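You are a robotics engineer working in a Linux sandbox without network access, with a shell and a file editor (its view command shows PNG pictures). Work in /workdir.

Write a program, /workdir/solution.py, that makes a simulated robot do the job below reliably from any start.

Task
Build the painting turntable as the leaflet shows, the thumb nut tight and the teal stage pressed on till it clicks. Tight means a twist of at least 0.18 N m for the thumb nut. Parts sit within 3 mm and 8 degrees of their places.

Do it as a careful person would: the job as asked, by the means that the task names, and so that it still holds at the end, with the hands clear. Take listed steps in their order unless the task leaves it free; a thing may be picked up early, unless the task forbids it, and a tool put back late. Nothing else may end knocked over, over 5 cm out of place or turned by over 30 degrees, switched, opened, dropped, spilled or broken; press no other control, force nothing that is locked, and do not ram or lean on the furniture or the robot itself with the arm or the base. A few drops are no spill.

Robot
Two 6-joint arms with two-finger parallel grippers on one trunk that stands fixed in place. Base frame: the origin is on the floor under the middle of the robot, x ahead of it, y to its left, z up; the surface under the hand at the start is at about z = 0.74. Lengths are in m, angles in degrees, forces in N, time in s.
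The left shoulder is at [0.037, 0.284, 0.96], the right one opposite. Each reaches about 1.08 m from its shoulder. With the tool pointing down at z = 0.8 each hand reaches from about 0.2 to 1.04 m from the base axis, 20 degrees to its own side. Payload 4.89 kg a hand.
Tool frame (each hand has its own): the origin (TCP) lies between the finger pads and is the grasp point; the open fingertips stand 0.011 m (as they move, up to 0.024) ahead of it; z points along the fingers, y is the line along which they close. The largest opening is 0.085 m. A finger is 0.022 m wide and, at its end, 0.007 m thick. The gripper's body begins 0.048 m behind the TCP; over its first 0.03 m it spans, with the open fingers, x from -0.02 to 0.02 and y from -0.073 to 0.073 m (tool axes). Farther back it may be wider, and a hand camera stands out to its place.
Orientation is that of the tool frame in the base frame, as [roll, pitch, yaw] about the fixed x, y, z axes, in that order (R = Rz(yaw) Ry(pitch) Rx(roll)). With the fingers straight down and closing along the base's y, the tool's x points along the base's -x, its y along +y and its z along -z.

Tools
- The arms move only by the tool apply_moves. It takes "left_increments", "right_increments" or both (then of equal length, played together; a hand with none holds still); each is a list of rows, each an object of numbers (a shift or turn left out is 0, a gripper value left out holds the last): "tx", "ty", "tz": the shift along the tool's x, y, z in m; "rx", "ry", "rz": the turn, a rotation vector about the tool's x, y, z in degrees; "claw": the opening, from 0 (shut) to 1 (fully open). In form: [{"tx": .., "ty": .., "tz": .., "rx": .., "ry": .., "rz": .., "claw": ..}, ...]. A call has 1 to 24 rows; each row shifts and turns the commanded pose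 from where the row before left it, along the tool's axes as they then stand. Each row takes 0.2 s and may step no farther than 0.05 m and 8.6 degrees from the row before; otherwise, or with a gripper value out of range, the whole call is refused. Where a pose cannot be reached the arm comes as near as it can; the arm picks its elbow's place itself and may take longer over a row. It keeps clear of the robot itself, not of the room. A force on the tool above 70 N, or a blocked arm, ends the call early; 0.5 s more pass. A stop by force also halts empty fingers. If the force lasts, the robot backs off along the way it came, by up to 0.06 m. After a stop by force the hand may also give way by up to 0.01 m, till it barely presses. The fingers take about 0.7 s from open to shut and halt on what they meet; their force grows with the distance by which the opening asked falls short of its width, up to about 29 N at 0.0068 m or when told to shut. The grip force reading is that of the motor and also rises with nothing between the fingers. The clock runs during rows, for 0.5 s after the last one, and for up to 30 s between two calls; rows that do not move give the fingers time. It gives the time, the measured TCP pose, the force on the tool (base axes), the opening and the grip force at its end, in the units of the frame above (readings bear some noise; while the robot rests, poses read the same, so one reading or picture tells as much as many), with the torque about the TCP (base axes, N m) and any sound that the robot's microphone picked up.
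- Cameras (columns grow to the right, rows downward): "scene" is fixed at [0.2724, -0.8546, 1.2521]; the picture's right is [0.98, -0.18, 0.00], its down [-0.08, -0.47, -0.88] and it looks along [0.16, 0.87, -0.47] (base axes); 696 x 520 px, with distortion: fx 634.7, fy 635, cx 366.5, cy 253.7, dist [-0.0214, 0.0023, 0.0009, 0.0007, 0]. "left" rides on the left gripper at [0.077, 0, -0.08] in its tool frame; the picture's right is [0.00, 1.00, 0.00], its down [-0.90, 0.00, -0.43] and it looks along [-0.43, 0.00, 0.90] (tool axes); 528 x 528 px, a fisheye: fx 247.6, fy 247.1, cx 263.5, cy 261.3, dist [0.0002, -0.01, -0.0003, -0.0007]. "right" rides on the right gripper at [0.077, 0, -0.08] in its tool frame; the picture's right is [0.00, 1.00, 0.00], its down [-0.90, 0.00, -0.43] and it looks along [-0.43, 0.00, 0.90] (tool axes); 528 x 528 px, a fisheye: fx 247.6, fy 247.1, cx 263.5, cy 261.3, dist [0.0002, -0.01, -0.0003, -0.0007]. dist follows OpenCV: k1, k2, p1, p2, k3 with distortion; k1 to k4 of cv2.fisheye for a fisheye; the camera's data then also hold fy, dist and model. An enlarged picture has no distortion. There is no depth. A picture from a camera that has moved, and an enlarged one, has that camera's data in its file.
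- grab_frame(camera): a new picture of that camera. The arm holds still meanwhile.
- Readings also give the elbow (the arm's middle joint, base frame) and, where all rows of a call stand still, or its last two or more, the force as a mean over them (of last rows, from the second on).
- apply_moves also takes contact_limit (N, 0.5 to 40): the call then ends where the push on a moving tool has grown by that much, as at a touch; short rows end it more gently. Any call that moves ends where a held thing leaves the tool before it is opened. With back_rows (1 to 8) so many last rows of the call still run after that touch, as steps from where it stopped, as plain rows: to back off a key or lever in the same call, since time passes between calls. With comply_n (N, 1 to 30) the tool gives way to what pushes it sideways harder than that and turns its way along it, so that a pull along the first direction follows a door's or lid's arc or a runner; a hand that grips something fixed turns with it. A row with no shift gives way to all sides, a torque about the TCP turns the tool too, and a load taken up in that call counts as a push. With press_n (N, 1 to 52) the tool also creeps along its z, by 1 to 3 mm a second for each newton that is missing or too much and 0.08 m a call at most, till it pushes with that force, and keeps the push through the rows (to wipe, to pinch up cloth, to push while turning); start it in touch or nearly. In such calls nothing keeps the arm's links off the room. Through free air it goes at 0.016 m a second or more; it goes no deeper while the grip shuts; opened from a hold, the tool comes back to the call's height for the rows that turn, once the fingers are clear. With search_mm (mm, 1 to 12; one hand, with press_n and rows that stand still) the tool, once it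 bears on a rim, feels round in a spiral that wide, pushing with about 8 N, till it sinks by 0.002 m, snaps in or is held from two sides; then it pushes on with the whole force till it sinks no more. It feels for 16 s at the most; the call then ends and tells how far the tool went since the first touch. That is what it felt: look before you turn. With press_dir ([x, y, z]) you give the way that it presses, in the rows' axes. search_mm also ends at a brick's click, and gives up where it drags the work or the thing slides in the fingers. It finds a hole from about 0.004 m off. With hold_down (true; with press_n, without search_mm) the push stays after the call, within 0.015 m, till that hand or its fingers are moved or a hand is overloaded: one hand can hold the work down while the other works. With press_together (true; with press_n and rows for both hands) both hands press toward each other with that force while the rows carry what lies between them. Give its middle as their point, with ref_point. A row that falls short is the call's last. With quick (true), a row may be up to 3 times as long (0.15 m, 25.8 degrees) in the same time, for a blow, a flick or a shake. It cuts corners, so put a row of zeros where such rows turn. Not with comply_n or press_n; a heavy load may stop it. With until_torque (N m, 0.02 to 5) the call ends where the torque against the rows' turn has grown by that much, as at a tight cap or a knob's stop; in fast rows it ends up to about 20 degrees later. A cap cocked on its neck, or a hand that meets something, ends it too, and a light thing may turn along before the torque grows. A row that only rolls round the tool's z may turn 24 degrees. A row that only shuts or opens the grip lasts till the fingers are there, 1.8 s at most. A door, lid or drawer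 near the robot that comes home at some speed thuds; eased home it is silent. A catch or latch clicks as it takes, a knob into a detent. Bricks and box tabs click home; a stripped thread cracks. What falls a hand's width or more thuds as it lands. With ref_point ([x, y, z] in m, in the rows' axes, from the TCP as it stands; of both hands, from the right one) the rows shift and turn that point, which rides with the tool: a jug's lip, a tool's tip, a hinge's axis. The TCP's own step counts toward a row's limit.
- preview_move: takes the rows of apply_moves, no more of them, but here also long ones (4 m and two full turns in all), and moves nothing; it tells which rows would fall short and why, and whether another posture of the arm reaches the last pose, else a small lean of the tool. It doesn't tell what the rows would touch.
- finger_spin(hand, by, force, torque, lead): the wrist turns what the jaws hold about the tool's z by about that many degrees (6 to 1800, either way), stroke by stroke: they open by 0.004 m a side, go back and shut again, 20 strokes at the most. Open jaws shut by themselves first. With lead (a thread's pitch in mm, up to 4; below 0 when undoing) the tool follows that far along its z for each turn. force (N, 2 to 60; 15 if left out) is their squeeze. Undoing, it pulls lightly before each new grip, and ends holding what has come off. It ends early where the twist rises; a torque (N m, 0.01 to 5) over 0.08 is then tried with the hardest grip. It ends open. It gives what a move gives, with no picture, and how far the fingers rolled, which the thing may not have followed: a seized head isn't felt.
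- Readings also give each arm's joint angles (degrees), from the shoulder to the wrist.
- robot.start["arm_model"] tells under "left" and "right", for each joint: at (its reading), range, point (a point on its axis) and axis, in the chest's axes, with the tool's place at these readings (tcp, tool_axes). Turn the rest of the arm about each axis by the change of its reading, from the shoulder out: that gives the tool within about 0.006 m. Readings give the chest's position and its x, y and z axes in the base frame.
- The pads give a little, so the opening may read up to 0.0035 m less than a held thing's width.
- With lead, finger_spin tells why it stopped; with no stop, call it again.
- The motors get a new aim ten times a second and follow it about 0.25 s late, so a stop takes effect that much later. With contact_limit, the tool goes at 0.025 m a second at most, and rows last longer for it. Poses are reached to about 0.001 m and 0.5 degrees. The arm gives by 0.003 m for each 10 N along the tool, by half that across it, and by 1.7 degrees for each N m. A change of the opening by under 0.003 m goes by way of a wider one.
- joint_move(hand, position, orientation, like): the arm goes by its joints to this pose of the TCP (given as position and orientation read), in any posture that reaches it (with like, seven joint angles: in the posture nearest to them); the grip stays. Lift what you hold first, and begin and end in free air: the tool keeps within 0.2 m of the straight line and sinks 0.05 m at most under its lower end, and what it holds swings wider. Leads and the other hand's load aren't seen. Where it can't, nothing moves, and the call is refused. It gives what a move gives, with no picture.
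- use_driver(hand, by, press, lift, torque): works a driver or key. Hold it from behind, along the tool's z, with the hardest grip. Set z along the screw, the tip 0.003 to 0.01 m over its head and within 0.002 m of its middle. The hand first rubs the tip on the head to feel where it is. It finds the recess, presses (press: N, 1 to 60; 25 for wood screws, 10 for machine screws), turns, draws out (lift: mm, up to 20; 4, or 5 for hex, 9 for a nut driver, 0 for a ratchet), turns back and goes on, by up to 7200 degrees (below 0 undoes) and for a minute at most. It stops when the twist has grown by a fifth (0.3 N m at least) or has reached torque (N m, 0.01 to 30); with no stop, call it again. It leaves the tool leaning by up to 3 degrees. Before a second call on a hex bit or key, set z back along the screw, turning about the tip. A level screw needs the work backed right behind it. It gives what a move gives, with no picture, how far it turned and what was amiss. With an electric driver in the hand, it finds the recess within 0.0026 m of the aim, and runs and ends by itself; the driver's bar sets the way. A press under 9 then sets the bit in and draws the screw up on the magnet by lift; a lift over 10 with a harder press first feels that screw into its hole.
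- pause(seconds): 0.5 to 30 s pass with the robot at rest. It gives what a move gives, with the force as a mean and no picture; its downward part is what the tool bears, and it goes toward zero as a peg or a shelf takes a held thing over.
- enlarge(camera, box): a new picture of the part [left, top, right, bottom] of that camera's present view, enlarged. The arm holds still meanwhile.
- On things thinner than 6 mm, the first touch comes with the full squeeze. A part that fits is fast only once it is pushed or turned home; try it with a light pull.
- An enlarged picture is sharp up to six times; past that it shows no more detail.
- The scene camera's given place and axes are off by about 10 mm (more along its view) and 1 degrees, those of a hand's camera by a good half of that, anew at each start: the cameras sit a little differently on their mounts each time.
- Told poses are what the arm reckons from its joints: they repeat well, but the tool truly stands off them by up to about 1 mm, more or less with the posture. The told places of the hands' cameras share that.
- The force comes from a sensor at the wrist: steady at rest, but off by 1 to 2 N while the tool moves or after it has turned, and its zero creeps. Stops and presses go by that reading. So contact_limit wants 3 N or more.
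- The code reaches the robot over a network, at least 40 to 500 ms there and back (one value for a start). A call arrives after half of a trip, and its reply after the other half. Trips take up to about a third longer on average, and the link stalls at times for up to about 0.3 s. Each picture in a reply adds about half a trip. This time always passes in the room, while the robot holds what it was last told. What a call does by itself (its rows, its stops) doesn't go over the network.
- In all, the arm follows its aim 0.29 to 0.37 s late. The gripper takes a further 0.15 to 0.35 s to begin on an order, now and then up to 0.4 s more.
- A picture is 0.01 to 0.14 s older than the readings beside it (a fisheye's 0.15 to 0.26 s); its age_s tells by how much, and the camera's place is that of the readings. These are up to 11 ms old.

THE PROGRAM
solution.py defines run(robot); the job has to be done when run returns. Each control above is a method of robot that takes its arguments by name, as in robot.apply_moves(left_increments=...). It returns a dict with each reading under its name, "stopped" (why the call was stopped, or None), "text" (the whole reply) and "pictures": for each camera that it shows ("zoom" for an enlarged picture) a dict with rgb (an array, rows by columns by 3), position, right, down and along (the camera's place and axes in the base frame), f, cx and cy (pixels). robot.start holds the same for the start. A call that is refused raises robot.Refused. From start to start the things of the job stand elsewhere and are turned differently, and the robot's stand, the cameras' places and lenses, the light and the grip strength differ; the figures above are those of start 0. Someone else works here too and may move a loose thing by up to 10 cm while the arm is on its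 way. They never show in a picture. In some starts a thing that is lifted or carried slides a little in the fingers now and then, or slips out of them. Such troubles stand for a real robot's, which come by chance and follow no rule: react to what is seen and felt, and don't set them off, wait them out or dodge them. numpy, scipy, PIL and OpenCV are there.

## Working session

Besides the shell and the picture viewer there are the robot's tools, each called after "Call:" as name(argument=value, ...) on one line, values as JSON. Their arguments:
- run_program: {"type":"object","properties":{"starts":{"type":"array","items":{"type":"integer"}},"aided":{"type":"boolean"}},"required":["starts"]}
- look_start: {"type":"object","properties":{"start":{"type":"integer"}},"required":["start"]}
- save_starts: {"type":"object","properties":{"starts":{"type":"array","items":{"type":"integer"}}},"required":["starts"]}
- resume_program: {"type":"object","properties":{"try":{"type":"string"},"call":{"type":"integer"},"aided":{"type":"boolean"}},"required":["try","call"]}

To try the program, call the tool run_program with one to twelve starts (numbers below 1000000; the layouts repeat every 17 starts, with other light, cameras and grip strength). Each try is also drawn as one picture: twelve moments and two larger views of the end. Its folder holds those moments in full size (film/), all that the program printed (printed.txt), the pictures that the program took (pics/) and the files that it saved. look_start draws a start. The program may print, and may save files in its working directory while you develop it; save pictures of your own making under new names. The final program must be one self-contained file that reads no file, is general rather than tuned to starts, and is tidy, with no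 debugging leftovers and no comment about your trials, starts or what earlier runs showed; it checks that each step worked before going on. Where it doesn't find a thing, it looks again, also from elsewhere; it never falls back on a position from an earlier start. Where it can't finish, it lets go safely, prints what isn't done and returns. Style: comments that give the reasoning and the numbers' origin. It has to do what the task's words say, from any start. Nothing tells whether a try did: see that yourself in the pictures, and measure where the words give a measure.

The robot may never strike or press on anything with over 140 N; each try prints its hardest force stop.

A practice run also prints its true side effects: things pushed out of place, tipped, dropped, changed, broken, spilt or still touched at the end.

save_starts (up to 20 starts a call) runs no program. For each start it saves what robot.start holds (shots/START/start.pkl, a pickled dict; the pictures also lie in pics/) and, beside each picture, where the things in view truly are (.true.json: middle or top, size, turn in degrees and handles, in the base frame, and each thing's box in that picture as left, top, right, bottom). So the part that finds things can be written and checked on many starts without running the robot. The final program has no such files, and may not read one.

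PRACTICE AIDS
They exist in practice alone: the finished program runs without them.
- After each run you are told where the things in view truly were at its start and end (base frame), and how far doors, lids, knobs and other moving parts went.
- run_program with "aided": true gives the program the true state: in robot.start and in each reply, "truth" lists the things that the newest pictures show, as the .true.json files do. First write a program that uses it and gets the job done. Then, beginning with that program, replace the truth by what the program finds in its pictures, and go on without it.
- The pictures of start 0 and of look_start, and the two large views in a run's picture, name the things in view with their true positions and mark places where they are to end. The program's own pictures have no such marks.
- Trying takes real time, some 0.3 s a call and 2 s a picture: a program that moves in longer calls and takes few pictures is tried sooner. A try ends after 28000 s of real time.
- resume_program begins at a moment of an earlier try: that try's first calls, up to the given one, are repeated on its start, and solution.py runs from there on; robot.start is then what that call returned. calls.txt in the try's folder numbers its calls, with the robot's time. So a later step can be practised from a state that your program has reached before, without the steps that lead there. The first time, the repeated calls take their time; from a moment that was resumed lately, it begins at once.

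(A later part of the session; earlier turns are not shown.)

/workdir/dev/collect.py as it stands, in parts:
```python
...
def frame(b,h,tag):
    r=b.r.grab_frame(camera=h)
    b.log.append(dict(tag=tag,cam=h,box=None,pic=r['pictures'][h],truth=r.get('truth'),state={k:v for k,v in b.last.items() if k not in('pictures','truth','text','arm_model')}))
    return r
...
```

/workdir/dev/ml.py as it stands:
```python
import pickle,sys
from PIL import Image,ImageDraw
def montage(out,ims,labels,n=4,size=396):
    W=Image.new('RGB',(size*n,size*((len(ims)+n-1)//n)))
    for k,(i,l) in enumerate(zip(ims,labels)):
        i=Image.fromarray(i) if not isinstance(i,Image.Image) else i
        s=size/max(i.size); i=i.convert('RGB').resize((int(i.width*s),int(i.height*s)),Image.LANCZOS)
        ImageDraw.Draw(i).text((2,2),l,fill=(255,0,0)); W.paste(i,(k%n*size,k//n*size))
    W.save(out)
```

Call:
run_program(starts=[19,20,21,22,25,27,30,32,33], aided=true)

```text
start 19: the program ran to its end; ended at 119 s after 108 calls; force stops 0; side effects: none; picture: runs/013_start19/film.png
truly, at the start (base frame, m): turntable base middle [0.463, -0.07, 0.774], turned -90.0 degrees; ball cage middle [0.355, 0.268, 0.752], turned 72.0 degrees; steel ball middle [0.631, 0.326, 0.749], turned -47.0 degrees; steel ball middle [0.244, 0.04, 0.749], turned 106.0 degrees; steel ball middle [0.456, 0.373, 0.749], turned -110.0 degrees; steel ball middle [0.284, 0.028, 0.749], turned -156.0 degrees; steel ball middle [0.536, 0.077, 0.749], turned -110.0 degrees; steel ball middle [0.41, 0.079, 0.749], turned -77.0 degrees; turntable platter middle [0.474, -0.305, 0.752], turned -90.0 degrees; spindle collar middle [0.332, -0.155, 0.744], turned 160.0 degrees; thumb nut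 middle [0.27, -0.043, 0.746], turned -38.0 degrees; painting stage middle [0.303, -0.49, 0.764], turned 37.0 degrees; turntable leaflet middle [0.701, -0.111, 0.873], turned -88.0 degrees; red hose plug middle [0.672, 0.41, 0.785], turned -90.0 degrees; platter pan middle [0.419, -0.315, 0.745], turned -90.0 degrees; bearing pan middle [0.404, 0.235, 0.745], turned -90.0 degrees
truly, at the end (base frame, m): turntable base middle [0.463, -0.07, 0.774], turned -90.0 degrees; ball cage middle [0.355, 0.268, 0.752], turned 72.0 degrees; steel ball middle [0.631, 0.326, 0.749], turned -47.0 degrees; steel ball middle [0.244, 0.04, 0.749], turned 106.0 degrees; steel ball middle [0.456, 0.373, 0.749], turned -110.0 degrees; steel ball middle [0.284, 0.028, 0.749], turned -156.0 degrees; steel ball middle [0.536, 0.077, 0.749], turned -110.0 degrees; steel ball middle [0.41, 0.079, 0.749], turned -77.0 degrees; turntable platter middle [0.474, -0.305, 0.752], turned -90.0 degrees; spindle collar middle [0.332, -0.155, 0.744], turned 160.0 degrees; thumb nut middle [0.27, -0.043, 0.746], turned -38.0 degrees; painting stage middle [0.303, -0.49, 0.764], turned 37.0 degrees; platter pan middle [0.419, -0.315, 0.745], turned -90.0 degrees; red air hose middle [0.541, 0.5, 0.751]; blue air hose middle [0.576, 0.505, 0.755]; yellow air hose middle [0.564, 0.675, 0.754]
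real 181.95623993873596 sim 119.1

start 20: the program ran to its end; ended at 123 s after 112 calls; force stops 0; side effects: none; picture: runs/013_start20/film.png
truly, at the start (base frame, m): turntable base middle [0.588, 0.004, 0.774], turned -96.0 degrees; ball cage middle [0.539, 0.306, 0.752], turned -1.0 degrees; steel ball middle [0.762, 0.4, 0.749], turned -103.0 degrees; steel ball middle [0.669, 0.201, 0.753], turned -101.0 degrees; steel ball middle [0.723, 0.268, 0.749], turned -59.0 degrees; steel ball middle [0.455, 0.173, 0.753], turned 72.0 degrees; steel ball middle [0.696, -0.004, 0.749], turned -88.0 degrees; steel ball middle [0.6, 0.424, 0.749], turned 143.0 degrees; turntable platter middle [0.617, -0.317, 0.752], turned 175.0 degrees; spindle collar middle [0.626, -0.185, 0.748], turned 81.0 degrees; thumb nut middle [0.422, 0.101, 0.746], turned -173.0 degrees; painting stage middle [0.398, -0.161, 0.764], turned -91.0 degrees; platter pan middle [0.576, -0.285, 0.745], turned -90.0 degrees; bearing pan middle [0.554, 0.285, 0.745], turned -90.0 degrees; turntable leaflet middle [0.852, -0.027, 0.873], turned -95.0 degrees
truly, at the end (base frame, m): turntable base middle [0.588, 0.004, 0.774], turned -96.0 degrees; ball cage middle [0.539, 0.306, 0.752], turned -1.0 degrees; steel ball middle [0.762, 0.4, 0.749], turned -103.0 degrees; steel ball middle [0.669, 0.201, 0.753], turned -101.0 degrees; steel ball middle [0.723, 0.268, 0.749], turned -59.0 degrees; steel ball middle [0.455, 0.173, 0.753], turned 72.0 degrees; steel ball middle [0.696, -0.004, 0.749], turned -88.0 degrees; steel ball middle [0.6, 0.424, 0.749], turned 143.0 degrees; turntable platter middle [0.617, -0.317, 0.752], turned 175.0 degrees; spindle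 collar middle [0.626, -0.185, 0.748], turned 81.0 degrees; thumb nut middle [0.422, 0.101, 0.746], turned -173.0 degrees; painting stage middle [0.398, -0.161, 0.764], turned -91.0 degrees; platter pan middle [0.576, -0.285, 0.745], turned -90.0 degrees; red air hose middle [0.691, 0.55, 0.751]; blue air hose middle [0.726, 0.555, 0.755]; bearing pan middle [0.554, 0.285, 0.745], turned -90.0 degrees
real 183.1155321598053 sim 123.2

start 21: the program ran to its end; ended at 125 s after 119 calls; force stops 0; side effects: none; picture: runs/013_start21/film.png
truly, at the start (base frame, m): turntable base middle [0.5, -0.043, 0.774], turned 121.0 degrees; ball cage middle [0.544, 0.217, 0.752], turned 105.0 degrees; steel ball middle [0.681, 0.27, 0.753], turned -133.0 degrees; steel ball middle [0.719, 0.185, 0.749], turned 92.0 degrees; steel ball middle [0.741, 0.285, 0.749], turned 172.0 degrees; steel ball middle [0.576, 0.334, 0.753], turned -157.0 degrees; steel ball middle [0.681, 0.204, 0.753], turned 126.0 degrees; steel ball middle [0.673, 0.346, 0.753], turned -122.0 degrees; turntable platter middle [0.619, -0.354, 0.752], turned 19.0 degrees; spindle collar middle [0.724, -0.006, 0.744], turned -101.0 degrees; thumb nut middle [0.391, -0.313, 0.746], turned 170.0 degrees; painting stage middle [0.403, -0.444, 0.764], turned 146.0 degrees; bearing pan middle [0.554, 0.235, 0.745], turned -90.0 degrees; red hose plug middle [0.821, 0.41, 0.785], turned -90.0 degrees; blue hose plug middle [0.821, 0.465, 0.785], turned -90.0 degrees; red air hose middle [0.691, 0.5, 0.751]
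truly, at the end (base frame, m): turntable base middle [0.5, -0.043, 0.774], turned 121.0 degrees; ball cage middle [0.544, 0.217, 0.752], turned 105.0 degrees; steel ball middle [0.681, 0.27, 0.753], turned -133.0 degrees; steel ball middle [0.719, 0.185, 0.749], turned 92.0 degrees; steel ball middle [0.741, 0.285, 0.749], turned 172.0 degrees; steel ball middle [0.576, 0.334, 0.753], turned -157.0 degrees; steel ball middle [0.681, 0.204, 0.753], turned 126.0 degrees; steel ball middle [0.673, 0.346, 0.753], turned -122.0 degrees; turntable platter middle [0.619, -0.354, 0.752], turned 19.0 degrees; spindle collar middle [0.724, -0.006, 0.744], turned -101.0 degrees; thumb nut middle [0.391, -0.313, 0.746], turned 170.0 degrees; painting stage middle [0.403, -0.444, 0.764], turned 146.0 degrees; platter pan middle [0.574, -0.33, 0.745], turned -91.0 degrees; red air hose middle [0.691, 0.5, 0.751]; blue air hose middle [0.725, 0.505, 0.755]; yellow air hose middle [0.713, 0.675, 0.754]
real 188.6758165359497 sim 125.4

start 22: the program ran to its end; ended at 110 s after 106 calls; force stops 0; side effects: none; picture: runs/013_start22/film.png
truly, at the start (base frame, m): turntable base middle [0.506, -0.15, 0.774], turned 14.0 degrees; ball cage middle [0.427, 0.159, 0.752], turned 89.0 degrees; steel ball middle [0.53, 0.247, 0.753], turned -111.0 degrees; steel ball middle [0.375, 0.04, 0.753], turned 72.0 degrees; steel ball middle [0.301, -0.147, 0.749], turned 97.0 degrees; steel ball middle [0.64, 0.216, 0.749], turned -136.0 degrees; steel ball middle [0.464, -0.031, 0.749], turned -5.0 degrees; steel ball middle [0.357, -0.117, 0.749], turned -88.0 degrees; turntable platter middle [0.526, -0.454, 0.752], turned 113.0 degrees; spindle collar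 middle [0.382, -0.213, 0.744], turned 88.0 degrees; thumb nut middle [0.305, -0.359, 0.746], turned 97.0 degrees; painting stage middle [0.291, -0.447, 0.764], turned 97.0 degrees; bearing pan middle [0.454, 0.135, 0.745], turned -90.0 degrees; platter pan middle [0.469, -0.415, 0.745], turned -90.0 degrees; turntable leaflet middle [0.776, -0.192, 0.873], turned -102.0 degrees; red hose plug middle [0.722, 0.31, 0.785], turned -90.0 degrees
truly, at the end (base frame, m): turntable base middle [0.506, -0.15, 0.774], turned 14.0 degrees; ball cage middle [0.384, 0.191, 0.752], turned 89.0 degrees; steel ball middle [0.53, 0.247, 0.753], turned -111.0 degrees; steel ball middle [0.375, 0.04, 0.753], turned 72.0 degrees; steel ball middle [0.301, -0.147, 0.749], turned 97.0 degrees; steel ball middle [0.64, 0.216, 0.749], turned -136.0 degrees; steel ball middle [0.464, -0.031, 0.749], turned -5.0 degrees; steel ball middle [0.357, -0.117, 0.749], turned -88.0 degrees; turntable platter middle [0.526, -0.454, 0.752], turned 113.0 degrees; spindle collar middle [0.382, -0.213, 0.744], turned 88.0 degrees; thumb nut middle [0.305, -0.359, 0.746], turned 97.0 degrees; painting stage middle [0.291, -0.447, 0.764], turned 97.0 degrees; platter pan middle [0.469, -0.415, 0.745], turned -90.0 degrees; yellow air hose middle [0.614, 0.575, 0.754]; red air hose middle [0.591, 0.4, 0.751]; blue air hose middle [0.626, 0.405, 0.755]
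short right [ 0.305 -0.359  0.8  ] 0.019512560057562887
short right [ 0.291 -0.447  0.825] 0.017604828883008267
real 188.5965256690979 sim 109.7

start 25: the program ran to its end; ended at 168 s after 115 calls; force stops 0; side effects: none; picture: runs/013_start25/film.png
truly, at the start (base frame, m): turntable base middle [0.329, -0.033, 0.774], turned 137.0 degrees; ball cage middle [0.355, 0.289, 0.752], turned -81.0 degrees; steel ball middle [0.481, 0.341, 0.753], turned 107.0 degrees; steel ball middle [0.622, 0.3, 0.749], turned 160.0 degrees; steel ball middle [0.467, 0.009, 0.749], turned 136.0 degrees; steel ball middle [0.421, 0.149, 0.753], turned -138.0 degrees; steel ball middle [0.509, 0.022, 0.749], turned -65.0 degrees; steel ball middle [0.237, 0.17, 0.749], turned -15.0 degrees; turntable platter middle [0.442, -0.276, 0.752], turned -178.0 degrees; spindle collar middle [0.28, -0.168, 0.744], turned 101.0 degrees; thumb nut middle [0.245, -0.43, 0.746], turned -89.0 degrees; painting stage middle [0.349, -0.478, 0.764], turned -128.0 degrees; turntable leaflet middle [0.723, 0.026, 0.873], turned -77.0 degrees; bearing pan middle [0.405, 0.235, 0.745], turned -90.0 degrees; platter pan middle [0.419, -0.315, 0.745], turned -90.0 degrees; red hose plug middle [0.672, 0.41, 0.785], turned -90.0 degrees
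truly, at the end (base frame, m): turntable base middle [0.329, -0.033, 0.774], turned 137.0 degrees; ball cage middle [0.355, 0.289, 0.752], turned -81.0 degrees; steel ball middle [0.481, 0.341, 0.753], turned 107.0 degrees; steel ball middle [0.622, 0.3, 0.749], turned 160.0 degrees; steel ball middle [0.467, 0.009, 0.749], turned 136.0 degrees; steel ball middle [0.421, 0.149, 0.753], turned -138.0 degrees; steel ball middle [0.509, 0.022, 0.749], turned -65.0 degrees; steel ball middle [0.237, 0.17, 0.749], turned -15.0 degrees; turntable platter middle [0.442, -0.276, 0.752], turned -178.0 degrees; spindle collar middle [0.28, -0.168, 0.744], turned 101.0 degrees; thumb nut middle [0.245, -0.43, 0.746], turned -89.0 degrees; painting stage middle [0.349, -0.478, 0.764], turned -128.0 degrees; platter pan middle [0.419, -0.315, 0.745], turned -90.0 degrees; red air hose middle [0.541, 0.5, 0.751]; blue air hose middle [0.576, 0.505, 0.755]; yellow air hose middle [0.564, 0.675, 0.754]
short left [0.238 0.3   0.87 ] 0.024626408589154866
short right [ 0.245 -0.43   0.87 ] 0.11905376936493862
short right [ 0.245 -0.43   0.8  ] 0.13788150709939315
short right [ 0.245 -0.43   0.87 ] 0.11896768468790171
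real 233.20671701431274 sim 167.4

start 27: the program ran to its end; ended at 108 s after 111 calls; force stops 0; side effects: none; picture: runs/013_start27/film.png
truly, at the start (base frame, m): turntable base middle [0.484, 0.01, 0.774], turned -90.0 degrees; ball cage middle [0.38, 0.248, 0.752], turned 17.0 degrees; steel ball middle [0.607, 0.078, 0.749], turned 17.0 degrees; steel ball middle [0.376, 0.022, 0.749], turned -31.0 degrees; steel ball middle [0.554, 0.23, 0.753], turned -152.0 degrees; steel ball middle [0.36, 0.103, 0.749], turned -98.0 degrees; steel ball middle [0.508, 0.126, 0.749], turned 89.0 degrees; steel ball middle [0.604, -0.038, 0.749], turned 47.0 degrees; turntable platter middle [0.524, -0.255, 0.752], turned -90.0 degrees; spindle collar middle [0.605, -0.112, 0.744], turned -62.0 degrees; thumb nut middle [0.479, -0.365, 0.75], turned 162.0 degrees; painting stage middle [0.286, -0.126, 0.764], turned 21.0 degrees; red hose plug middle [0.722, 0.46, 0.785], turned -90.0 degrees; blue hose plug middle [0.722, 0.515, 0.785], turned -90.0 degrees; blue air hose middle [0.626, 0.555, 0.755]; blue hose plug middle [0.722, 0.595, 0.785], turned -90.0 degrees
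truly, at the end (base frame, m): turntable base middle [0.484, 0.01, 0.774], turned -90.0 degrees; ball cage middle [0.38, 0.248, 0.752], turned 17.0 degrees; steel ball middle [0.607, 0.078, 0.749], turned 17.0 degrees; steel ball middle [0.376, 0.022, 0.749], turned -31.0 degrees; steel ball middle [0.554, 0.23, 0.753], turned -152.0 degrees; steel ball middle [0.36, 0.103, 0.749], turned -98.0 degrees; steel ball middle [0.508, 0.126, 0.749], turned 89.0 degrees; steel ball middle [0.604, -0.038, 0.749], turned 47.0 degrees; turntable platter middle [0.524, -0.255, 0.752], turned -90.0 degrees; spindle collar middle [0.605, -0.112, 0.744], turned -62.0 degrees; thumb nut middle [0.479, -0.365, 0.75], turned 162.0 degrees; painting stage middle [0.286, -0.126, 0.764], turned 21.0 degrees; platter pan middle [0.469, -0.265, 0.745], turned -90.0 degrees; red air hose middle [0.591, 0.55, 0.751]; blue air hose middle [0.626, 0.555, 0.755]; bearing pan middle [0.445, 0.311, 0.745], turned -87.0 degrees
real 168.53591227531433 sim 108.4

start 30: the program ran to its end; ended at 113 s after 106 calls; force stops 0; side effects: none; picture: runs/013_start30/film.png
truly, at the start (base frame, m): turntable base middle [0.437, -0.209, 0.774], turned -87.0 degrees; ball cage middle [0.325, 0.051, 0.752], turned -82.0 degrees; steel ball middle [0.469, 0.004, 0.753], turned -138.0 degrees; steel ball middle [0.429, 0.051, 0.753], turned 45.0 degrees; steel ball middle [0.242, -0.14, 0.749], turned -136.0 degrees; steel ball middle [0.473, -0.07, 0.749], turned 129.0 degrees; steel ball middle [0.422, 0.194, 0.753], turned 13.0 degrees; steel ball middle [0.502, 0.185, 0.753], turned -67.0 degrees; turntable platter middle [0.472, -0.493, 0.752], turned 76.0 degrees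; spindle collar middle [0.306, -0.112, 0.744], turned 0.0 degrees; thumb nut middle [0.432, -0.367, 0.75], turned -120.0 degrees; painting stage middle [0.291, -0.527, 0.768], turned 25.0 degrees; red hose plug middle [0.671, 0.26, 0.785], turned -90.0 degrees; blue hose plug middle [0.671, 0.315, 0.785], turned -90.0 degrees; blue hose plug middle [0.671, 0.395, 0.785], turned -90.0 degrees; turntable leaflet middle [0.726, -0.22, 0.873], turned -100.0 degrees
truly, at the end (base frame, m): turntable base middle [0.437, -0.209, 0.774], turned -87.0 degrees; ball cage middle [0.354, 0.052, 0.752], turned -82.0 degrees; steel ball middle [0.469, 0.004, 0.753], turned -138.0 degrees; steel ball middle [0.429, 0.051, 0.753], turned 45.0 degrees; steel ball middle [0.242, -0.14, 0.749], turned -136.0 degrees; steel ball middle [0.473, -0.07, 0.749], turned 129.0 degrees; steel ball middle [0.422, 0.194, 0.753], turned 13.0 degrees; steel ball middle [0.502, 0.185, 0.753], turned -67.0 degrees; turntable platter middle [0.472, -0.493, 0.752], turned 76.0 degrees; spindle collar middle [0.306, -0.112, 0.744], turned 0.0 degrees; thumb nut middle [0.432, -0.367, 0.75], turned -120.0 degrees; painting stage middle [0.291, -0.527, 0.768], turned 25.0 degrees; platter pan middle [0.41, -0.464, 0.745], turned -94.0 degrees; yellow air hose middle [0.563, 0.525, 0.754]; yellow hose plug middle [0.671, 0.565, 0.785], turned -90.0 degrees; yellow hose plug middle [0.671, 0.485, 0.785], turned -90.0 degrees
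real 188.23945331573486 sim 113.2

start 32: the program ran to its end; ended at 112 s after 112 calls; force stops 0; side effects: none; picture: runs/013_start32/film.png
truly, at the start (base frame, m): turntable base middle [0.396, 0.032, 0.774], turned 47.0 degrees; ball cage middle [0.315, 0.35, 0.752], turned -72.0 degrees; steel ball middle [0.554, 0.138, 0.749], turned 123.0 degrees; steel ball middle [0.424, 0.242, 0.753], turned -98.0 degrees; steel ball middle [0.536, -0.006, 0.749], turned -107.0 degrees; steel ball middle [0.461, 0.204, 0.753], turned -103.0 degrees; steel ball middle [0.425, 0.367, 0.753], turned -126.0 degrees; steel ball middle [0.261, 0.134, 0.749], turned 127.0 degrees; turntable platter middle [0.477, -0.288, 0.752], turned -17.0 degrees; spindle collar middle [0.403, -0.424, 0.744], turned 5.0 degrees; thumb nut middle [0.258, -0.082, 0.746], turned -97.0 degrees; painting stage middle [0.303, -0.253, 0.768], turned -33.0 degrees; turntable leaflet middle [0.718, -0.072, 0.873], turned -82.0 degrees; platter pan middle [0.419, -0.265, 0.745], turned -90.0 degrees; red hose plug middle [0.672, 0.46, 0.785], turned -90.0 degrees; bearing pan middle [0.389, 0.31, 0.745], turned -89.0 degrees
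truly, at the end (base frame, m): turntable base middle [0.396, 0.032, 0.774], turned 47.0 degrees; ball cage middle [0.315, 0.35, 0.752], turned -72.0 degrees; steel ball middle [0.554, 0.138, 0.749], turned 123.0 degrees; steel ball middle [0.424, 0.242, 0.753], turned -98.0 degrees; steel ball middle [0.536, -0.006, 0.749], turned -107.0 degrees; steel ball middle [0.461, 0.204, 0.753], turned -103.0 degrees; steel ball middle [0.425, 0.367, 0.753], turned -126.0 degrees; steel ball middle [0.261, 0.134, 0.749], turned 127.0 degrees; turntable platter middle [0.477, -0.288, 0.752], turned -17.0 degrees; spindle collar middle [0.403, -0.424, 0.744], turned 5.0 degrees; thumb nut middle [0.258, -0.082, 0.746], turned -97.0 degrees; painting stage middle [0.303, -0.253, 0.768], turned -33.0 degrees; platter pan middle [0.419, -0.265, 0.745], turned -90.0 degrees; red air hose middle [0.541, 0.55, 0.751]; blue air hose middle [0.576, 0.555, 0.755]; blue hose plug middle [0.672, 0.515, 0.785], turned -90.0 degrees
real 179.52450108528137 sim 111.7

start 33: the program ran to its end; ended at 120 s after 117 calls; force stops 0; side effects: none; picture: runs/013_start33/film.png
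truly, at the start (base frame, m): turntable base middle [0.333, -0.034, 0.774], turned -40.0 degrees; ball cage middle [0.326, 0.197, 0.752], turned 8.0 degrees; steel ball middle [0.632, 0.185, 0.749], turned 64.0 degrees; steel ball middle [0.556, -0.133, 0.749], turned 83.0 degrees; steel ball middle [0.563, 0.183, 0.749], turned 174.0 degrees; steel ball middle [0.47, 0.39, 0.749], turned -58.0 degrees; steel ball middle [0.484, 0.165, 0.753], turned 110.0 degrees; steel ball middle [0.346, 0.346, 0.753], turned 101.0 degrees; turntable platter middle [0.474, -0.305, 0.752], turned -90.0 degrees; spindle collar middle [0.26, -0.29, 0.744], turned 46.0 degrees; thumb nut middle [0.43, -0.41, 0.75], turned -87.0 degrees; painting stage middle [0.377, -0.494, 0.764], turned -8.0 degrees; platter pan middle [0.419, -0.315, 0.745], turned -90.0 degrees; turntable leaflet middle [0.703, -0.083, 0.873], turned -93.0 degrees; bearing pan middle [0.404, 0.235, 0.745], turned -90.0 degrees; red hose plug middle [0.671, 0.41, 0.785], turned -90.0 degrees
truly, at the end (base frame, m): turntable base middle [0.333, -0.034, 0.774], turned -40.0 degrees; ball cage middle [0.326, 0.197, 0.752], turned 8.0 degrees; steel ball middle [0.632, 0.185, 0.749], turned 64.0 degrees; steel ball middle [0.556, -0.133, 0.749], turned 83.0 degrees; steel ball middle [0.563, 0.183, 0.749], turned 174.0 degrees; steel ball middle [0.47, 0.39, 0.749], turned -58.0 degrees; steel ball middle [0.484, 0.165, 0.753], turned 110.0 degrees; steel ball middle [0.346, 0.346, 0.753], turned 101.0 degrees; turntable platter middle [0.474, -0.305, 0.752], turned -90.0 degrees; spindle collar middle [0.26, -0.29, 0.744], turned 46.0 degrees; thumb nut middle [0.43, -0.41, 0.75], turned -87.0 degrees;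 painting stage middle [0.377, -0.494, 0.764], turned -8.0 degrees; platter pan middle [0.419, -0.315, 0.745], turned -90.0 degrees; red air hose middle [0.541, 0.5, 0.751]; blue air hose middle [0.575, 0.505, 0.755]; yellow air hose middle [0.563, 0.675, 0.754]
short right [ 0.26 -0.29  0.8 ] 0.03530283274752891
short right [ 0.261 -0.41   0.87 ] 0.10060323056443066
real 194.00230360031128 sim 119.7
```

```bash
ls /workdir/runs; du -sh /workdir/runs; df -h /workdir
```

```text
002_start14
003_start14
004_start1
005_start14
006_start14
007_start14
008_start14
009_start14
010_start14
011_start18
011_start24
011_start26
011_start28
012_start25
013_start19
013_start20
013_start21
013_start22
013_start25
013_start27
013_start30
013_start32
013_start33
1.1G	/workdir/runs
Filesystem      Size  Used Avail Use% Mounted on
/dev/vda        252G  2.5G   79G   4% /
```

```bash
mkdir -p /workdir/src && cd /workdir && cat > src/a_head.py <<'E'
"""Build the painting turntable: cage, six balls, platter, collar, thumb nut, stage.

Every part is round and of known size, so it is found by ring-shaped filters in pictures
flattened onto the table, and measured by fitting its outline in close pictures of the hand
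cameras. Those are first calibrated on the circles of the base. Lengths are in m, angles in
degrees, all in the robot's base frame unless said otherwise.
"""
from collections import namedtuple

import cv2
import numpy as np
from scipy import ndimage
from scipy.optimize import least_squares
from scipy.spatial.transform import Rotation

MM = 0.001
UP = np.array([0.0, 0.0, 1.0])
TABLE = 0.74
PAN = TABLE + 4 * MM                # floor of the two parts pans


class GiveUp(Exception):
    """The job cannot go on; the text says why."""


# ------------------------------------------------------------------------------------------
# The parts. Sizes were measured with the gripper and in calibrated pictures.
# ------------------------------------------------------------------------------------------

# A round wall of a part: radius (below 0 for a hole), height of its foot and its top, the
# mix of red, green and blue that is higher on the part than beside it (None where that may
# go either way), and its middle.
Wall = namedtuple('Wall', 'radius foot top mix x y', defaults=(None, 0.0, 0.0))
# width: what the fingers grip; tips: height of the fingertips over the part's foot.
Part = namedtuple('Part', 'name walls radius height width tips')

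DARK = (-1 / 3, -1 / 3, -1 / 3)
ORANGE = (0.7, 0.0, -0.7)
GOLD = (0.4, 0.4, -0.8)
TEAL = (-0.8, 0.4, 0.4)

BALL_RADIUS = 9.5 * MM
RACE = 50 * MM                      # radius of the circle on which the balls run
POCKETS = [(RACE * np.cos(a), RACE * np.sin(a)) for a in np.radians(np.arange(0, 360, 60))]

BASE = Part('base', [Wall(0.041, 0.0145, 0.0145, DARK), Wall(-0.059, 0.0145, 0.0145, DARK),
                     Wall(0.075, 0.002, 0.0133, DARK)], 0.075, 0.0145, None, None)
CAGE = Part('cage', [Wall(r, 0.0, 0.008, ORANGE, *at) for at in POCKETS
                     for r in (0.0135, -0.0105)], 0.064, 0.017, 0.0295, 0.0075)
BALL = Part('ball', [], BALL_RADIUS, 0.019, 0.019, 0.005)
PLATTER = Part('platter', [Wall(0.075, 0.0, 0.005)], 0.075, 0.017, 0.032, 0.0065)
COLLAR = Part('collar', [Wall(0.012, 0.0, 0.009, DARK)], 0.012, 0.009, 0.024, 0.002)
NUT = Part('thumb nut', [Wall(0.0138, 0.0, 0.012, GOLD)], 0.014, 0.012, 0.028, 0.003)
STAGE = Part('stage', [Wall(0.028, 0.040, 0.048, TEAL)], 0.028, 0.048, 0.056, 0.032)

E
cat > src/b_view.py <<'E'

# ------------------------------------------------------------------------------------------
# Pictures and outline fits
# ------------------------------------------------------------------------------------------

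# The hand camera's nominal place and axes (right, down, along) in the tool frame.
CAMERA_AT = np.array([0.077, 0.0, -0.08])
CAMERA_AXES = np.array([[0, 1, 0], [-0.90259, 0, -0.43051], [-0.43051, 0, 0.90259]])


def turn(axis, degrees):
    return Rotation.from_euler(axis, degrees, degrees=True).as_matrix()


def spin(vector):
    return Rotation.from_rotvec(vector, degrees=True).as_matrix()


def gap(a, b):
    """Distance between two places as seen from above."""
    return float(np.hypot(a[0] - b[0], a[1] - b[1]))


def fingertip(opening):
    """How far the fingertips stand ahead of the TCP: they swing on links 57 mm long."""
    return 0.0245 - 0.05715 + np.sqrt(0.05715 ** 2 - (opening / 2 - 0.005) ** 2)


def pixels(lens, v):
    """Where points, given in a camera's axes, lie in its picture."""
    if lens.get('model') == 'fisheye':
        off = np.hypot(v[..., 0], v[..., 1]) + 1e-9
        angle = np.arctan2(off, v[..., 2])
        scale = angle * np.polyval([*lens['dist'][::-1], 1], np.minimum(angle, 1.3) ** 2) / off
    else:
        scale = 1 / np.maximum(v[..., 2], 1e-3)
    return (v[..., :2] * scale[..., None] * [lens['f'], lens.get('fy', lens['f'])]
            + [lens['cx'], lens['cy']])


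class View:
    """A hand camera's picture with the tool pose it was taken from.

    mount is the camera's error on the hand (shift in mm, turn in degrees). The array is the
    arm's own, so a calibration also corrects the pictures taken before it.
    """

    def __init__(self, picture, position, axes, opening, mount):
        self.lens = picture
        self.rgb = cv2.GaussianBlur(np.asarray(picture['rgb'], np.float32), (0, 0), 0.7)
        self.position, self.axes, self.opening, self.mount = position, axes, opening, mount

    @property
    def eye(self):
        return self.position + self.axes @ (CAMERA_AT + self.mount[:3] * MM)

    def rays(self, points):
        return (points - self.eye) @ (self.axes @ spin(self.mount[3:]) @ CAMERA_AXES.T)

    def project(self, points):
        return pixels(self.lens, self.rays(points))

    def sample(self, points):
        """Colours at a two-dimensional array of points."""
        return cv2.remap(self.rgb, self.project(points).astype(np.float32), None,
                         cv2.INTER_LINEAR, borderMode=cv2.BORDER_REPLICATE)

    def shows(self, points, margin=1.5 * MM):
        """Which points are in the picture and not behind the hand's own fingers."""
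        v = self.rays(points)
        at = pixels(self.lens, v)
        seen = ((at > 2) & (at < np.array(self.rgb.shape[1::-1]) - 3)).all(-1)
        seen &= v[..., 2] > 0.5 * np.linalg.norm(v, axis=-1)    # the lens ends at 60 degrees
        eye = CAMERA_AT + self.mount[:3] * MM
        ray = (points - self.position) @ self.axes - eye
        for x in (0.0115, 0.0, -0.0115):                        # slices through the fingers
            share = (x - eye[0]) / np.minimum(ray[..., 0], -1e-6)
            out = np.abs(eye[1] + share * ray[..., 1]) - self.opening / 2
            back = fingertip(self.opening) - eye[2] - share * ray[..., 2]
            finger = (back > -margin) & (out > -margin) & (out < 0.017 + margin)
            links = (back > 0.036) & (out < back + 0.005)
            seen &= ~((share < 1.02) & (finger | links))
        return seen


def outline(part, pose, eye):
    """The part's outline seen from eye, in its own axes: points, outward normals, mixes.

    A pose is the middle of the part's foot followed by a rotation vector.
    """
    eye = (eye - pose[:3]) @ spin(pose[3:])
    if part is BALL:
        along = eye - BALL_RADIUS * UP
        sine = BALL_RADIUS / np.linalg.norm(along)
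        along /= np.linalg.norm(along)
        across = np.linalg.svd(along[None])[2][1:]
        a = np.linspace(0, 2 * np.pi, 48, endpoint=False)
        normals = np.c_[np.cos(a), np.sin(a)] @ across * np.sqrt(1 - sine ** 2) + sine * along
        return BALL_RADIUS * (UP + normals), normals, np.zeros((len(a), 3))
    pieces = []
    for wall in part.walls:
        count = int(np.clip(abs(wall.radius) * 5000 / len(part.walls), 16, 120))
        a = np.linspace(0, 2 * np.pi, count, endpoint=False)
        normals = np.c_[np.cos(a), np.sin(a), 0 * a]
        points = normals * wall.radius + [wall.x, wall.y, 0]
        # A wall that faces the camera ends at its foot, one that faces away at its top.
        points[:, 2] = np.where(((eye - points) * normals).sum(1) > 0, wall.foot, wall.top)
        pieces.append((points, normals, np.tile(wall.mix or (0, 0, 0), (count, 1))))
    return [np.concatenate(piece) for piece in zip(*pieces)]


class Edges:
    """The strongest edge across each visible point of an outline, within reach of it."""

    def __init__(self, view, part, pose, reach):
        local, normals, mixes = outline(part, pose, view.eye)
        axes = spin(pose[3:])
        points, normals = local @ axes.T + pose[:3], normals @ axes.T
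        seen = view.shows(points)
        self.view, self.share_seen = view, seen.mean()
        if seen.sum() < 8:
            self.local, self.found = local[:0], np.zeros(0, bool)
            self.at = self.across = np.zeros((0, 2))
            return
        points, normals, mixes = points[seen], normals[seen], mixes[seen]
        sight = points - view.eye
        along = np.cross(normals, sight if part is BALL else axes[:, 2])
        along /= np.linalg.norm(along, axis=1, keepdims=True)
        pixel = np.linalg.norm(sight, axis=1).mean() / view.lens['f']
        half = int(max(reach / pixel, 2) * 2) + 3
        steps = np.arange(-half, half + 1) * pixel / 2
        lines = points[:, None] + steps[:, None] * normals[:, None]
        # Lines side by side are averaged against the camera's grain.
        colours = np.mean([view.sample(lines + k * pixel * along[:, None])
                           for k in (-2, -1, 0, 1, 2)], axis=0)
        fall = -2 * ndimage.gaussian_filter1d(colours, 1.4, axis=1, order=1, mode='nearest')
        strength = np.where(mixes.any(1)[:, None], (fall * mixes[:, None]).sum(2),
                            np.linalg.norm(fall, axis=2) / np.sqrt(3))
        best = strength[:, 1:-1].argmax(1) + 1
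        before, peak, after = (strength[np.arange(len(best)), best + k] for k in (-1, 0, 1))
        self.found = (peak > 1.2) & (peak > before) & (peak > after)    # grey levels a pixel
        shift = (before - after) / np.minimum(2 * (before - 2 * peak + after), -1e-6)
        offset = steps[best] + np.clip(shift, -1, 1) * pixel / 2
        self.local = local[seen]
        self.at = view.project(points + offset[:, None] * normals)
        here = view.project(points)
        tangent = view.project(points + 1e-4 * along) - here
        # Across the edge in the picture, scaled so that misses come out in mm.
        self.across = tangent[:, ::-1] * [0.1, -0.1] / (tangent ** 2).sum(1, keepdims=True)

    def misses(self, pose):
        here = self.view.project(self.local @ spin(pose[3:]).T + pose[:3])
        return ((self.at - here) * self.across).sum(1)[self.found]

    def support(self, pose, within=0.45):
        """The share of the visible outline that has an edge on it."""
        if self.share_seen < 0.2:
            return 0.0
        return (np.abs(self.misses(pose)) < within).sum() / len(self.found)


UNITS = np.array([MM, MM, MM, 1, 1, 1])


def fit(views, part, pose, loose, reach=4 * MM):
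    """Fit a part's outline; gives its pose and the least support that a view lends it.

    loose tells how far each number of the pose may be off (mm, degrees); 0 holds it.
    """
    loose = np.array(loose, float)
    free = np.eye(6)[loose > 0] * UNITS
    start, change = np.array(pose, float), np.zeros(len(free))
    for window in (reach, reach, reach / 2, 1.0 * MM, 0.7 * MM):
        edges = [Edges(view, part, start + change @ free, window) for view in views]
        scale = window / MM / 5

        def errors(x):
            misses = np.concatenate([e.misses(start + x @ free) for e in edges]) / scale
            # Cauchy's loss, so that stray edges count for little.
            return np.r_[np.sign(misses) * np.sqrt(np.log1p(misses ** 2)), x / loose[loose > 0]]

        change = least_squares(errors, change, diff_step=None, max_nfev=20).x
    pose = start + change @ free
    return pose, min(e.support(pose) for e in edges)


def calibrate(views, pose):
    """Fit the camera's mount, with the base's place, to the base's circles in all views."""
    mount, pose = views[0].mount, np.array(pose, float)
    x = np.r_[mount, pose[:2] / MM]
    for window in (8 * MM, 4 * MM, 2 * MM, 1 * MM):
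        edges = [Edges(view, BASE, pose, window) for view in views]

        def errors(x):
            mount[:], pose[:2] = x[:6], x[6:] * MM
            return np.concatenate([e.misses(pose) for e in edges] + [x[:6] / 100])

        x = least_squares(errors, x, loss='cauchy', f_scale=window / MM / 8, max_nfev=25).x
        errors(x)
    return pose, min(e.support(pose) for e in edges)

E
cat > dev/data.py <<'E'
import pickle,glob,sys,os,numpy as np
sys.path.insert(0,'/workdir/dev')
from ml import montage
exec(''.join(open(f).read() for f in sorted(glob.glob('/workdir/src/[a-y]_*.py'))))
np.set_printoptions(precision=2,suppress=True,linewidth=200)
RUNS=sorted(glob.glob('/workdir/runs/011_*')+glob.glob('/workdir/runs/013_*'))
NAMES={'base':BASE,'cage':CAGE,'ball':BALL,'platter':PLATTER,'collar':COLLAR,'nut':NUT,'stage':STAGE}
def truth(e,n):
    return [np.array([*t['centre'][:2],(t['foot_top_z'][0] if n!='ball' else (.744 if t['centre'][2]>.7515 else .74)),0,0,t['yaw'] if n in('cage','leaflet') else 0]) for t in e['truth'] if t['name'].split()[-1]==n]
def load(run,cal=True):
    L=pickle.load(open(run+'/log.pkl','rb'))
    M={h:np.zeros(6) for h in('left','right')}
    if cal and os.path.exists(run+'/mount.pkl'): M=pickle.load(open(run+'/mount.pkl','rb'))
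    L=[e for e in L if e['cam']!='scene']
    for e in L:
        h=e['cam'];s=e['state']
        e['v']=View(e['pic'],np.array(s[h+'_position']),turn('xyz',s[h+'_orientation']),s[h+'_opening'],M[h])
    return L,M
def draw(v,part=None,pose=None,k=2,im=None):
    if im is None: im=cv2.resize(np.array(v.lens['rgb']),None,fx=k,fy=k,interpolation=cv2.INTER_CUBIC)
    if part is not None:
        e=Edges(v,part,pose,.001);P=v.project(e.local@spin(pose[3:]).T+pose[:3]);ok=e.found.copy();ok[ok]=abs(e.misses(pose))<.45
        for p,o in zip(P,ok): cv2.circle(im,tuple(int(x) for x in (p+.5)*k),2,(0,255,0) if o else (255,0,0),-1)
    return im
E
cat > dev/t_cal.py <<'E'
from data import *
import time
for run in RUNS:
    L,M=load(run,False)
    for h in M:
        E=[e for e in L if e['tag']=='cal' and e['cam']==h][1:]
        T=truth(E[-1],'base')[0];t=time.time()
        p,q=calibrate([e['v'] for e in E],T+[.003,-.003,0,0,0,0])
        print(run[-7:],h,M[h],(p-T)[:2]*1e3,round(q,2),np.array([np.median(abs(Edges(e['v'],BASE,p,.001).misses(p))) for e in E]),round(time.time()-t,1))
    pickle.dump(M,open(run+'/mount.pkl','wb'))
E
python3 dev/t_cal.py
```

```text
start18 left [-3.46  1.35 -2.67  0.1  -0.31 -0.18] [-1.41  0.25] 0.94 [0.05 0.05 0.09 0.07 0.07] 0.2
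start18 right [-7.39  2.35  6.64 -0.71  0.19 -0.3 ] [-0.59 -0.14] 0.94 [0.05 0.05 0.07 0.05 0.13] 0.2
start24 left [  1.19  -0.25 -12.26   0.43   0.14   0.11] [-0.77 -0.26] 0.94 [0.09 0.06 0.11 0.08 0.06] 0.2
start24 right [-0.78  9.04 -2.78  0.46 -0.06  0.36] [-0.75  0.18] 0.79 [0.05 0.1  0.25 0.07 0.07] 0.2
start26 left [-8.26 -2.86  4.2  -0.24 -0.43  0.07] [-0.35 -0.03] 0.94 [0.04 0.08 0.09 0.06 0.09] 0.2
start26 right [ 3.15  4.33  0.85  0.01 -0.76  0.24] [-0.22  0.49] 0.94 [0.05 0.1  0.09 0.08 0.05] 0.2
start28 left [-4.2   6.05  5.92 -0.13  0.2   0.34] [-0.12  0.51] 0.84 [0.08 0.09 0.14 0.14 0.14] 0.2
start28 right [-5.05 -4.49 -6.23  0.08 -0.21  0.24] [0.05 0.38] 0.95 [0.05 0.07 0.08 0.06 0.12] 0.2
start19 left [-6.38 -5.32  9.96  0.45  0.3  -0.31] [-0.56 -0.47] 0.97 [0.05 0.08 0.14 0.04 0.06] 0.2
start19 right [-6.8   3.12  0.97  0.77  0.42  0.21] [-0.1   0.03] 0.94 [0.06 0.06 0.05 0.08 0.05] 0.2
start20 left [ 0.74 -3.03  0.29  0.6  -0.01  0.6 ] [ 0.17 -0.76] 0.92 [0.05 0.11 0.21 0.08 0.21] 0.2
start20 right [ 6.95 -4.66 -0.98  0.15 -0.22  0.23] [-0.2  -0.14] 0.94 [0.06 0.14 0.1  0.09 0.08] 0.2
start21 left [-1.4  -2.3  -0.56 -0.08  0.42 -0.23] [-1.39  0.11] 0.93 [0.06 0.06 0.05 0.04 0.06] 0.2
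start21 right [  4.18  -1.56 -13.41  -0.1    0.14  -0.14] [-0.46 -1.09] 0.89 [0.07 0.11 0.1  0.22 0.08] 0.2
start22 left [ 4.58  6.46  0.53 -0.64  0.37  0.52] [-0.65  0.27] 0.85 [0.06 0.11 0.18 0.1  0.08] 0.2
start22 right [-0.13 -1.22 -8.8   0.31  0.05 -0.16] [ 0.59 -0.26] 0.94 [0.05 0.07 0.13 0.09 0.05] 0.2
start25 left [-8.86  1.58 13.61  0.02 -0.31 -0.37] [ 0.2  -0.12] 0.93 [0.06 0.05 0.05 0.07 0.07] 0.2
start25 right [-10.23  -2.42   7.11  -0.06   0.07   0.33] [-0.14  0.06] 0.92 [0.07 0.1  0.19 0.14 0.12] 0.2
start27 left [-0.68 -1.12 -8.44 -0.08  0.02  0.47] [ 0.37 -0.21] 0.93 [0.04 0.06 0.07 0.08 0.06] 0.2
start27 right [  2.08  -0.36 -11.44   0.66  -0.28  -0.15] [0.19 1.04] 0.91 [0.08 0.12 0.09 0.19 0.11] 0.2
start30 left [-0.1  -1.49 -1.22 -0.02 -0.38  0.11] [0.  0.1] 0.9 [0.06 0.09 0.23 0.12 0.12] 0.2
start30 right [ 3.72 -0.31  2.94  0.83 -0.52 -0.09] [-0.23  1.11] 0.62 [0.07 0.08 0.38 0.11 0.07] 0.2
start32 left [ 8.89  9.73  6.48  0.38 -0.02  0.03] [ 0.13 -0.4 ] 0.95 [0.04 0.07 0.07 0.05 0.26] 0.2
start32 right [ 7.52  5.88  4.11  0.55  0.25 -1.31] [-0.39  0.46] 0.9 [0.04 0.09 0.25 0.1  0.14] 0.2
start33 left [ 2.37 -5.41 -3.38 -0.02  0.   -0.38] [ 0.41 -0.22] 0.93 [0.05 0.05 0.07 0.09 0.12] 0.2
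start33 right [ 2.95  4.73 -7.61  0.45  0.25 -0.51] [-0.73 -0.22] 0.72 [0.07 0.09 0.09 0.21 0.09] 0.2
```

```bash
cd /workdir && cat > dev/t_fit.py <<'E'
from data import *
import collections
R=collections.defaultdict(list);ims=[];lab=[]
for run in RUNS:
    L,M=load(run)
    for i,e in enumerate(L):
        if not e['tag'].endswith('_hover'): continue
        n=e['tag'][:-6];part=NAMES[n];v=e['v'];v0=L[i-1]['v']
        T=min(truth(e,n),key=lambda t:gap(t,v.position))
        if gap(T,v.position)>.01: continue
        g=T+[.0015,-.001,0,0,0,0]
        lo=[5,5,0,0,0,5*(part is CAGE)]
        a,qa=fit([v0],part,g,lo,.003);b,qb=fit([v],part,g,lo,.003)
        lo[2]=5
        c,qc=fit([v0,v],part,b,lo,.002);d,qd=fit([v],part,b,lo,.002)
        R[n].append(np.r_[(a-T)[:2]*1e3,qa,(b-a)[:2]*1e3,qb,(c-T)[2]*1e3,qc,(d-T)[2]*1e3,qd])
        if qb<.6 or (n!='ball' and len(R[n])==2):
            im=draw(v,part,b)
            gx=np.stack(np.meshgrid(np.arange(-.1,.15,.004),np.arange(-.12,.12,.004),[0.]),-1).reshape(-1,3)+T[:3]
            for p in v.project(gx[~v.shows(gx)]): cv2.circle(im,tuple(int(x) for x in p*2),2,(0,100,255),-1)
            ims.append(im);lab.append(f'{run[-7:]} {n} {qb:.2f}')
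for n in R:
    A=np.array(R[n]);print(n,len(A),'\n med',np.median(A,0),'\n std',A.std(0),'\n min',A.min(0),'\n max',A.max(0))
montage('/workdir/m1.png',ims[:16],lab,4,450)
E
python3 dev/t_fit.py
```

```text
cage 11 
 med [ 0.4  -0.22  0.73 -0.1   0.13  0.68  0.86  0.69  0.87  0.74] 
 std [0.62 0.4  0.03 0.24 0.22 0.04 0.16 0.11 0.22 0.04] 
 min [-0.94 -0.93  0.67 -0.52 -0.14  0.6   0.57  0.38  0.56  0.67] 
 max [1.13 0.55 0.79 0.24 0.71 0.73 1.12 0.77 1.31 0.8 ]
ball 78 
 med [ 0.27 -0.19  0.82  0.12  0.06  0.96  0.2   0.82  0.1   0.96] 
 std [0.49 0.41 0.11 0.28 0.24 0.05 0.82 0.13 0.66 0.04] 
 min [-1.11 -1.39  0.5  -0.52 -0.45  0.81 -2.54  0.38 -3.03  0.83] 
 max [1.16 0.78 1.   0.83 0.7  1.   2.34 0.98 0.74 1.  ]
platter 13 
 med [ 0.    0.22  0.99 -0.05  0.03  0.82  0.5   0.98  0.64  1.  ] 
 std [0.39 0.45 0.06 0.28 0.37 0.11 0.17 0.23 0.14 0.01] 
 min [-0.75 -0.81  0.79 -0.61 -0.49  0.63  0.14  0.3   0.37  0.97] 
 max [0.62 0.88 1.   0.31 0.77 1.   0.85 1.   0.85 1.  ]
collar 13 
 med [0.17 0.01 1.   0.09 0.16 1.   0.65 1.   0.74 1.  ] 
 std [0.6  0.53 0.04 0.19 0.12 0.04 0.4  0.04 0.23 0.04] 
 min [-0.82 -0.77  0.83 -0.25 -0.09  0.83 -0.02  0.83  0.14  0.85] 
 max [1.19 1.05 1.   0.4  0.37 1.   1.17 1.   1.06 1.  ]
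nut 12 
 med [ 0.01  0.27  0.94  0.21  0.06  1.   -0.31  0.93 -0.74  1.  ] 
 std [0.54 0.59 0.02 0.37 0.23 0.01 0.53 0.15 0.26 0.01] 
 min [-1.43 -1.32  0.9  -0.27 -0.64  0.97 -1.24  0.41 -1.29  0.97] 
 max [ 0.55  0.71  0.97  1.22  0.31  1.    0.72  0.96 -0.42  1.  ]
stage 13 
 med [-0.29  0.3   0.9   0.02 -0.01  0.87 -0.5   0.87 -0.52  0.89] 
 std [0.46 0.45 0.06 0.27 0.21 0.11 0.36 0.06 0.41 0.04] 
 min [-1.21 -0.67  0.75 -0.42 -0.52  0.62 -1.65  0.68 -1.66  0.84] 
 max [ 0.33  1.01  1.    0.52  0.27  0.95 -0.19  0.94 -0.15  0.95]
```

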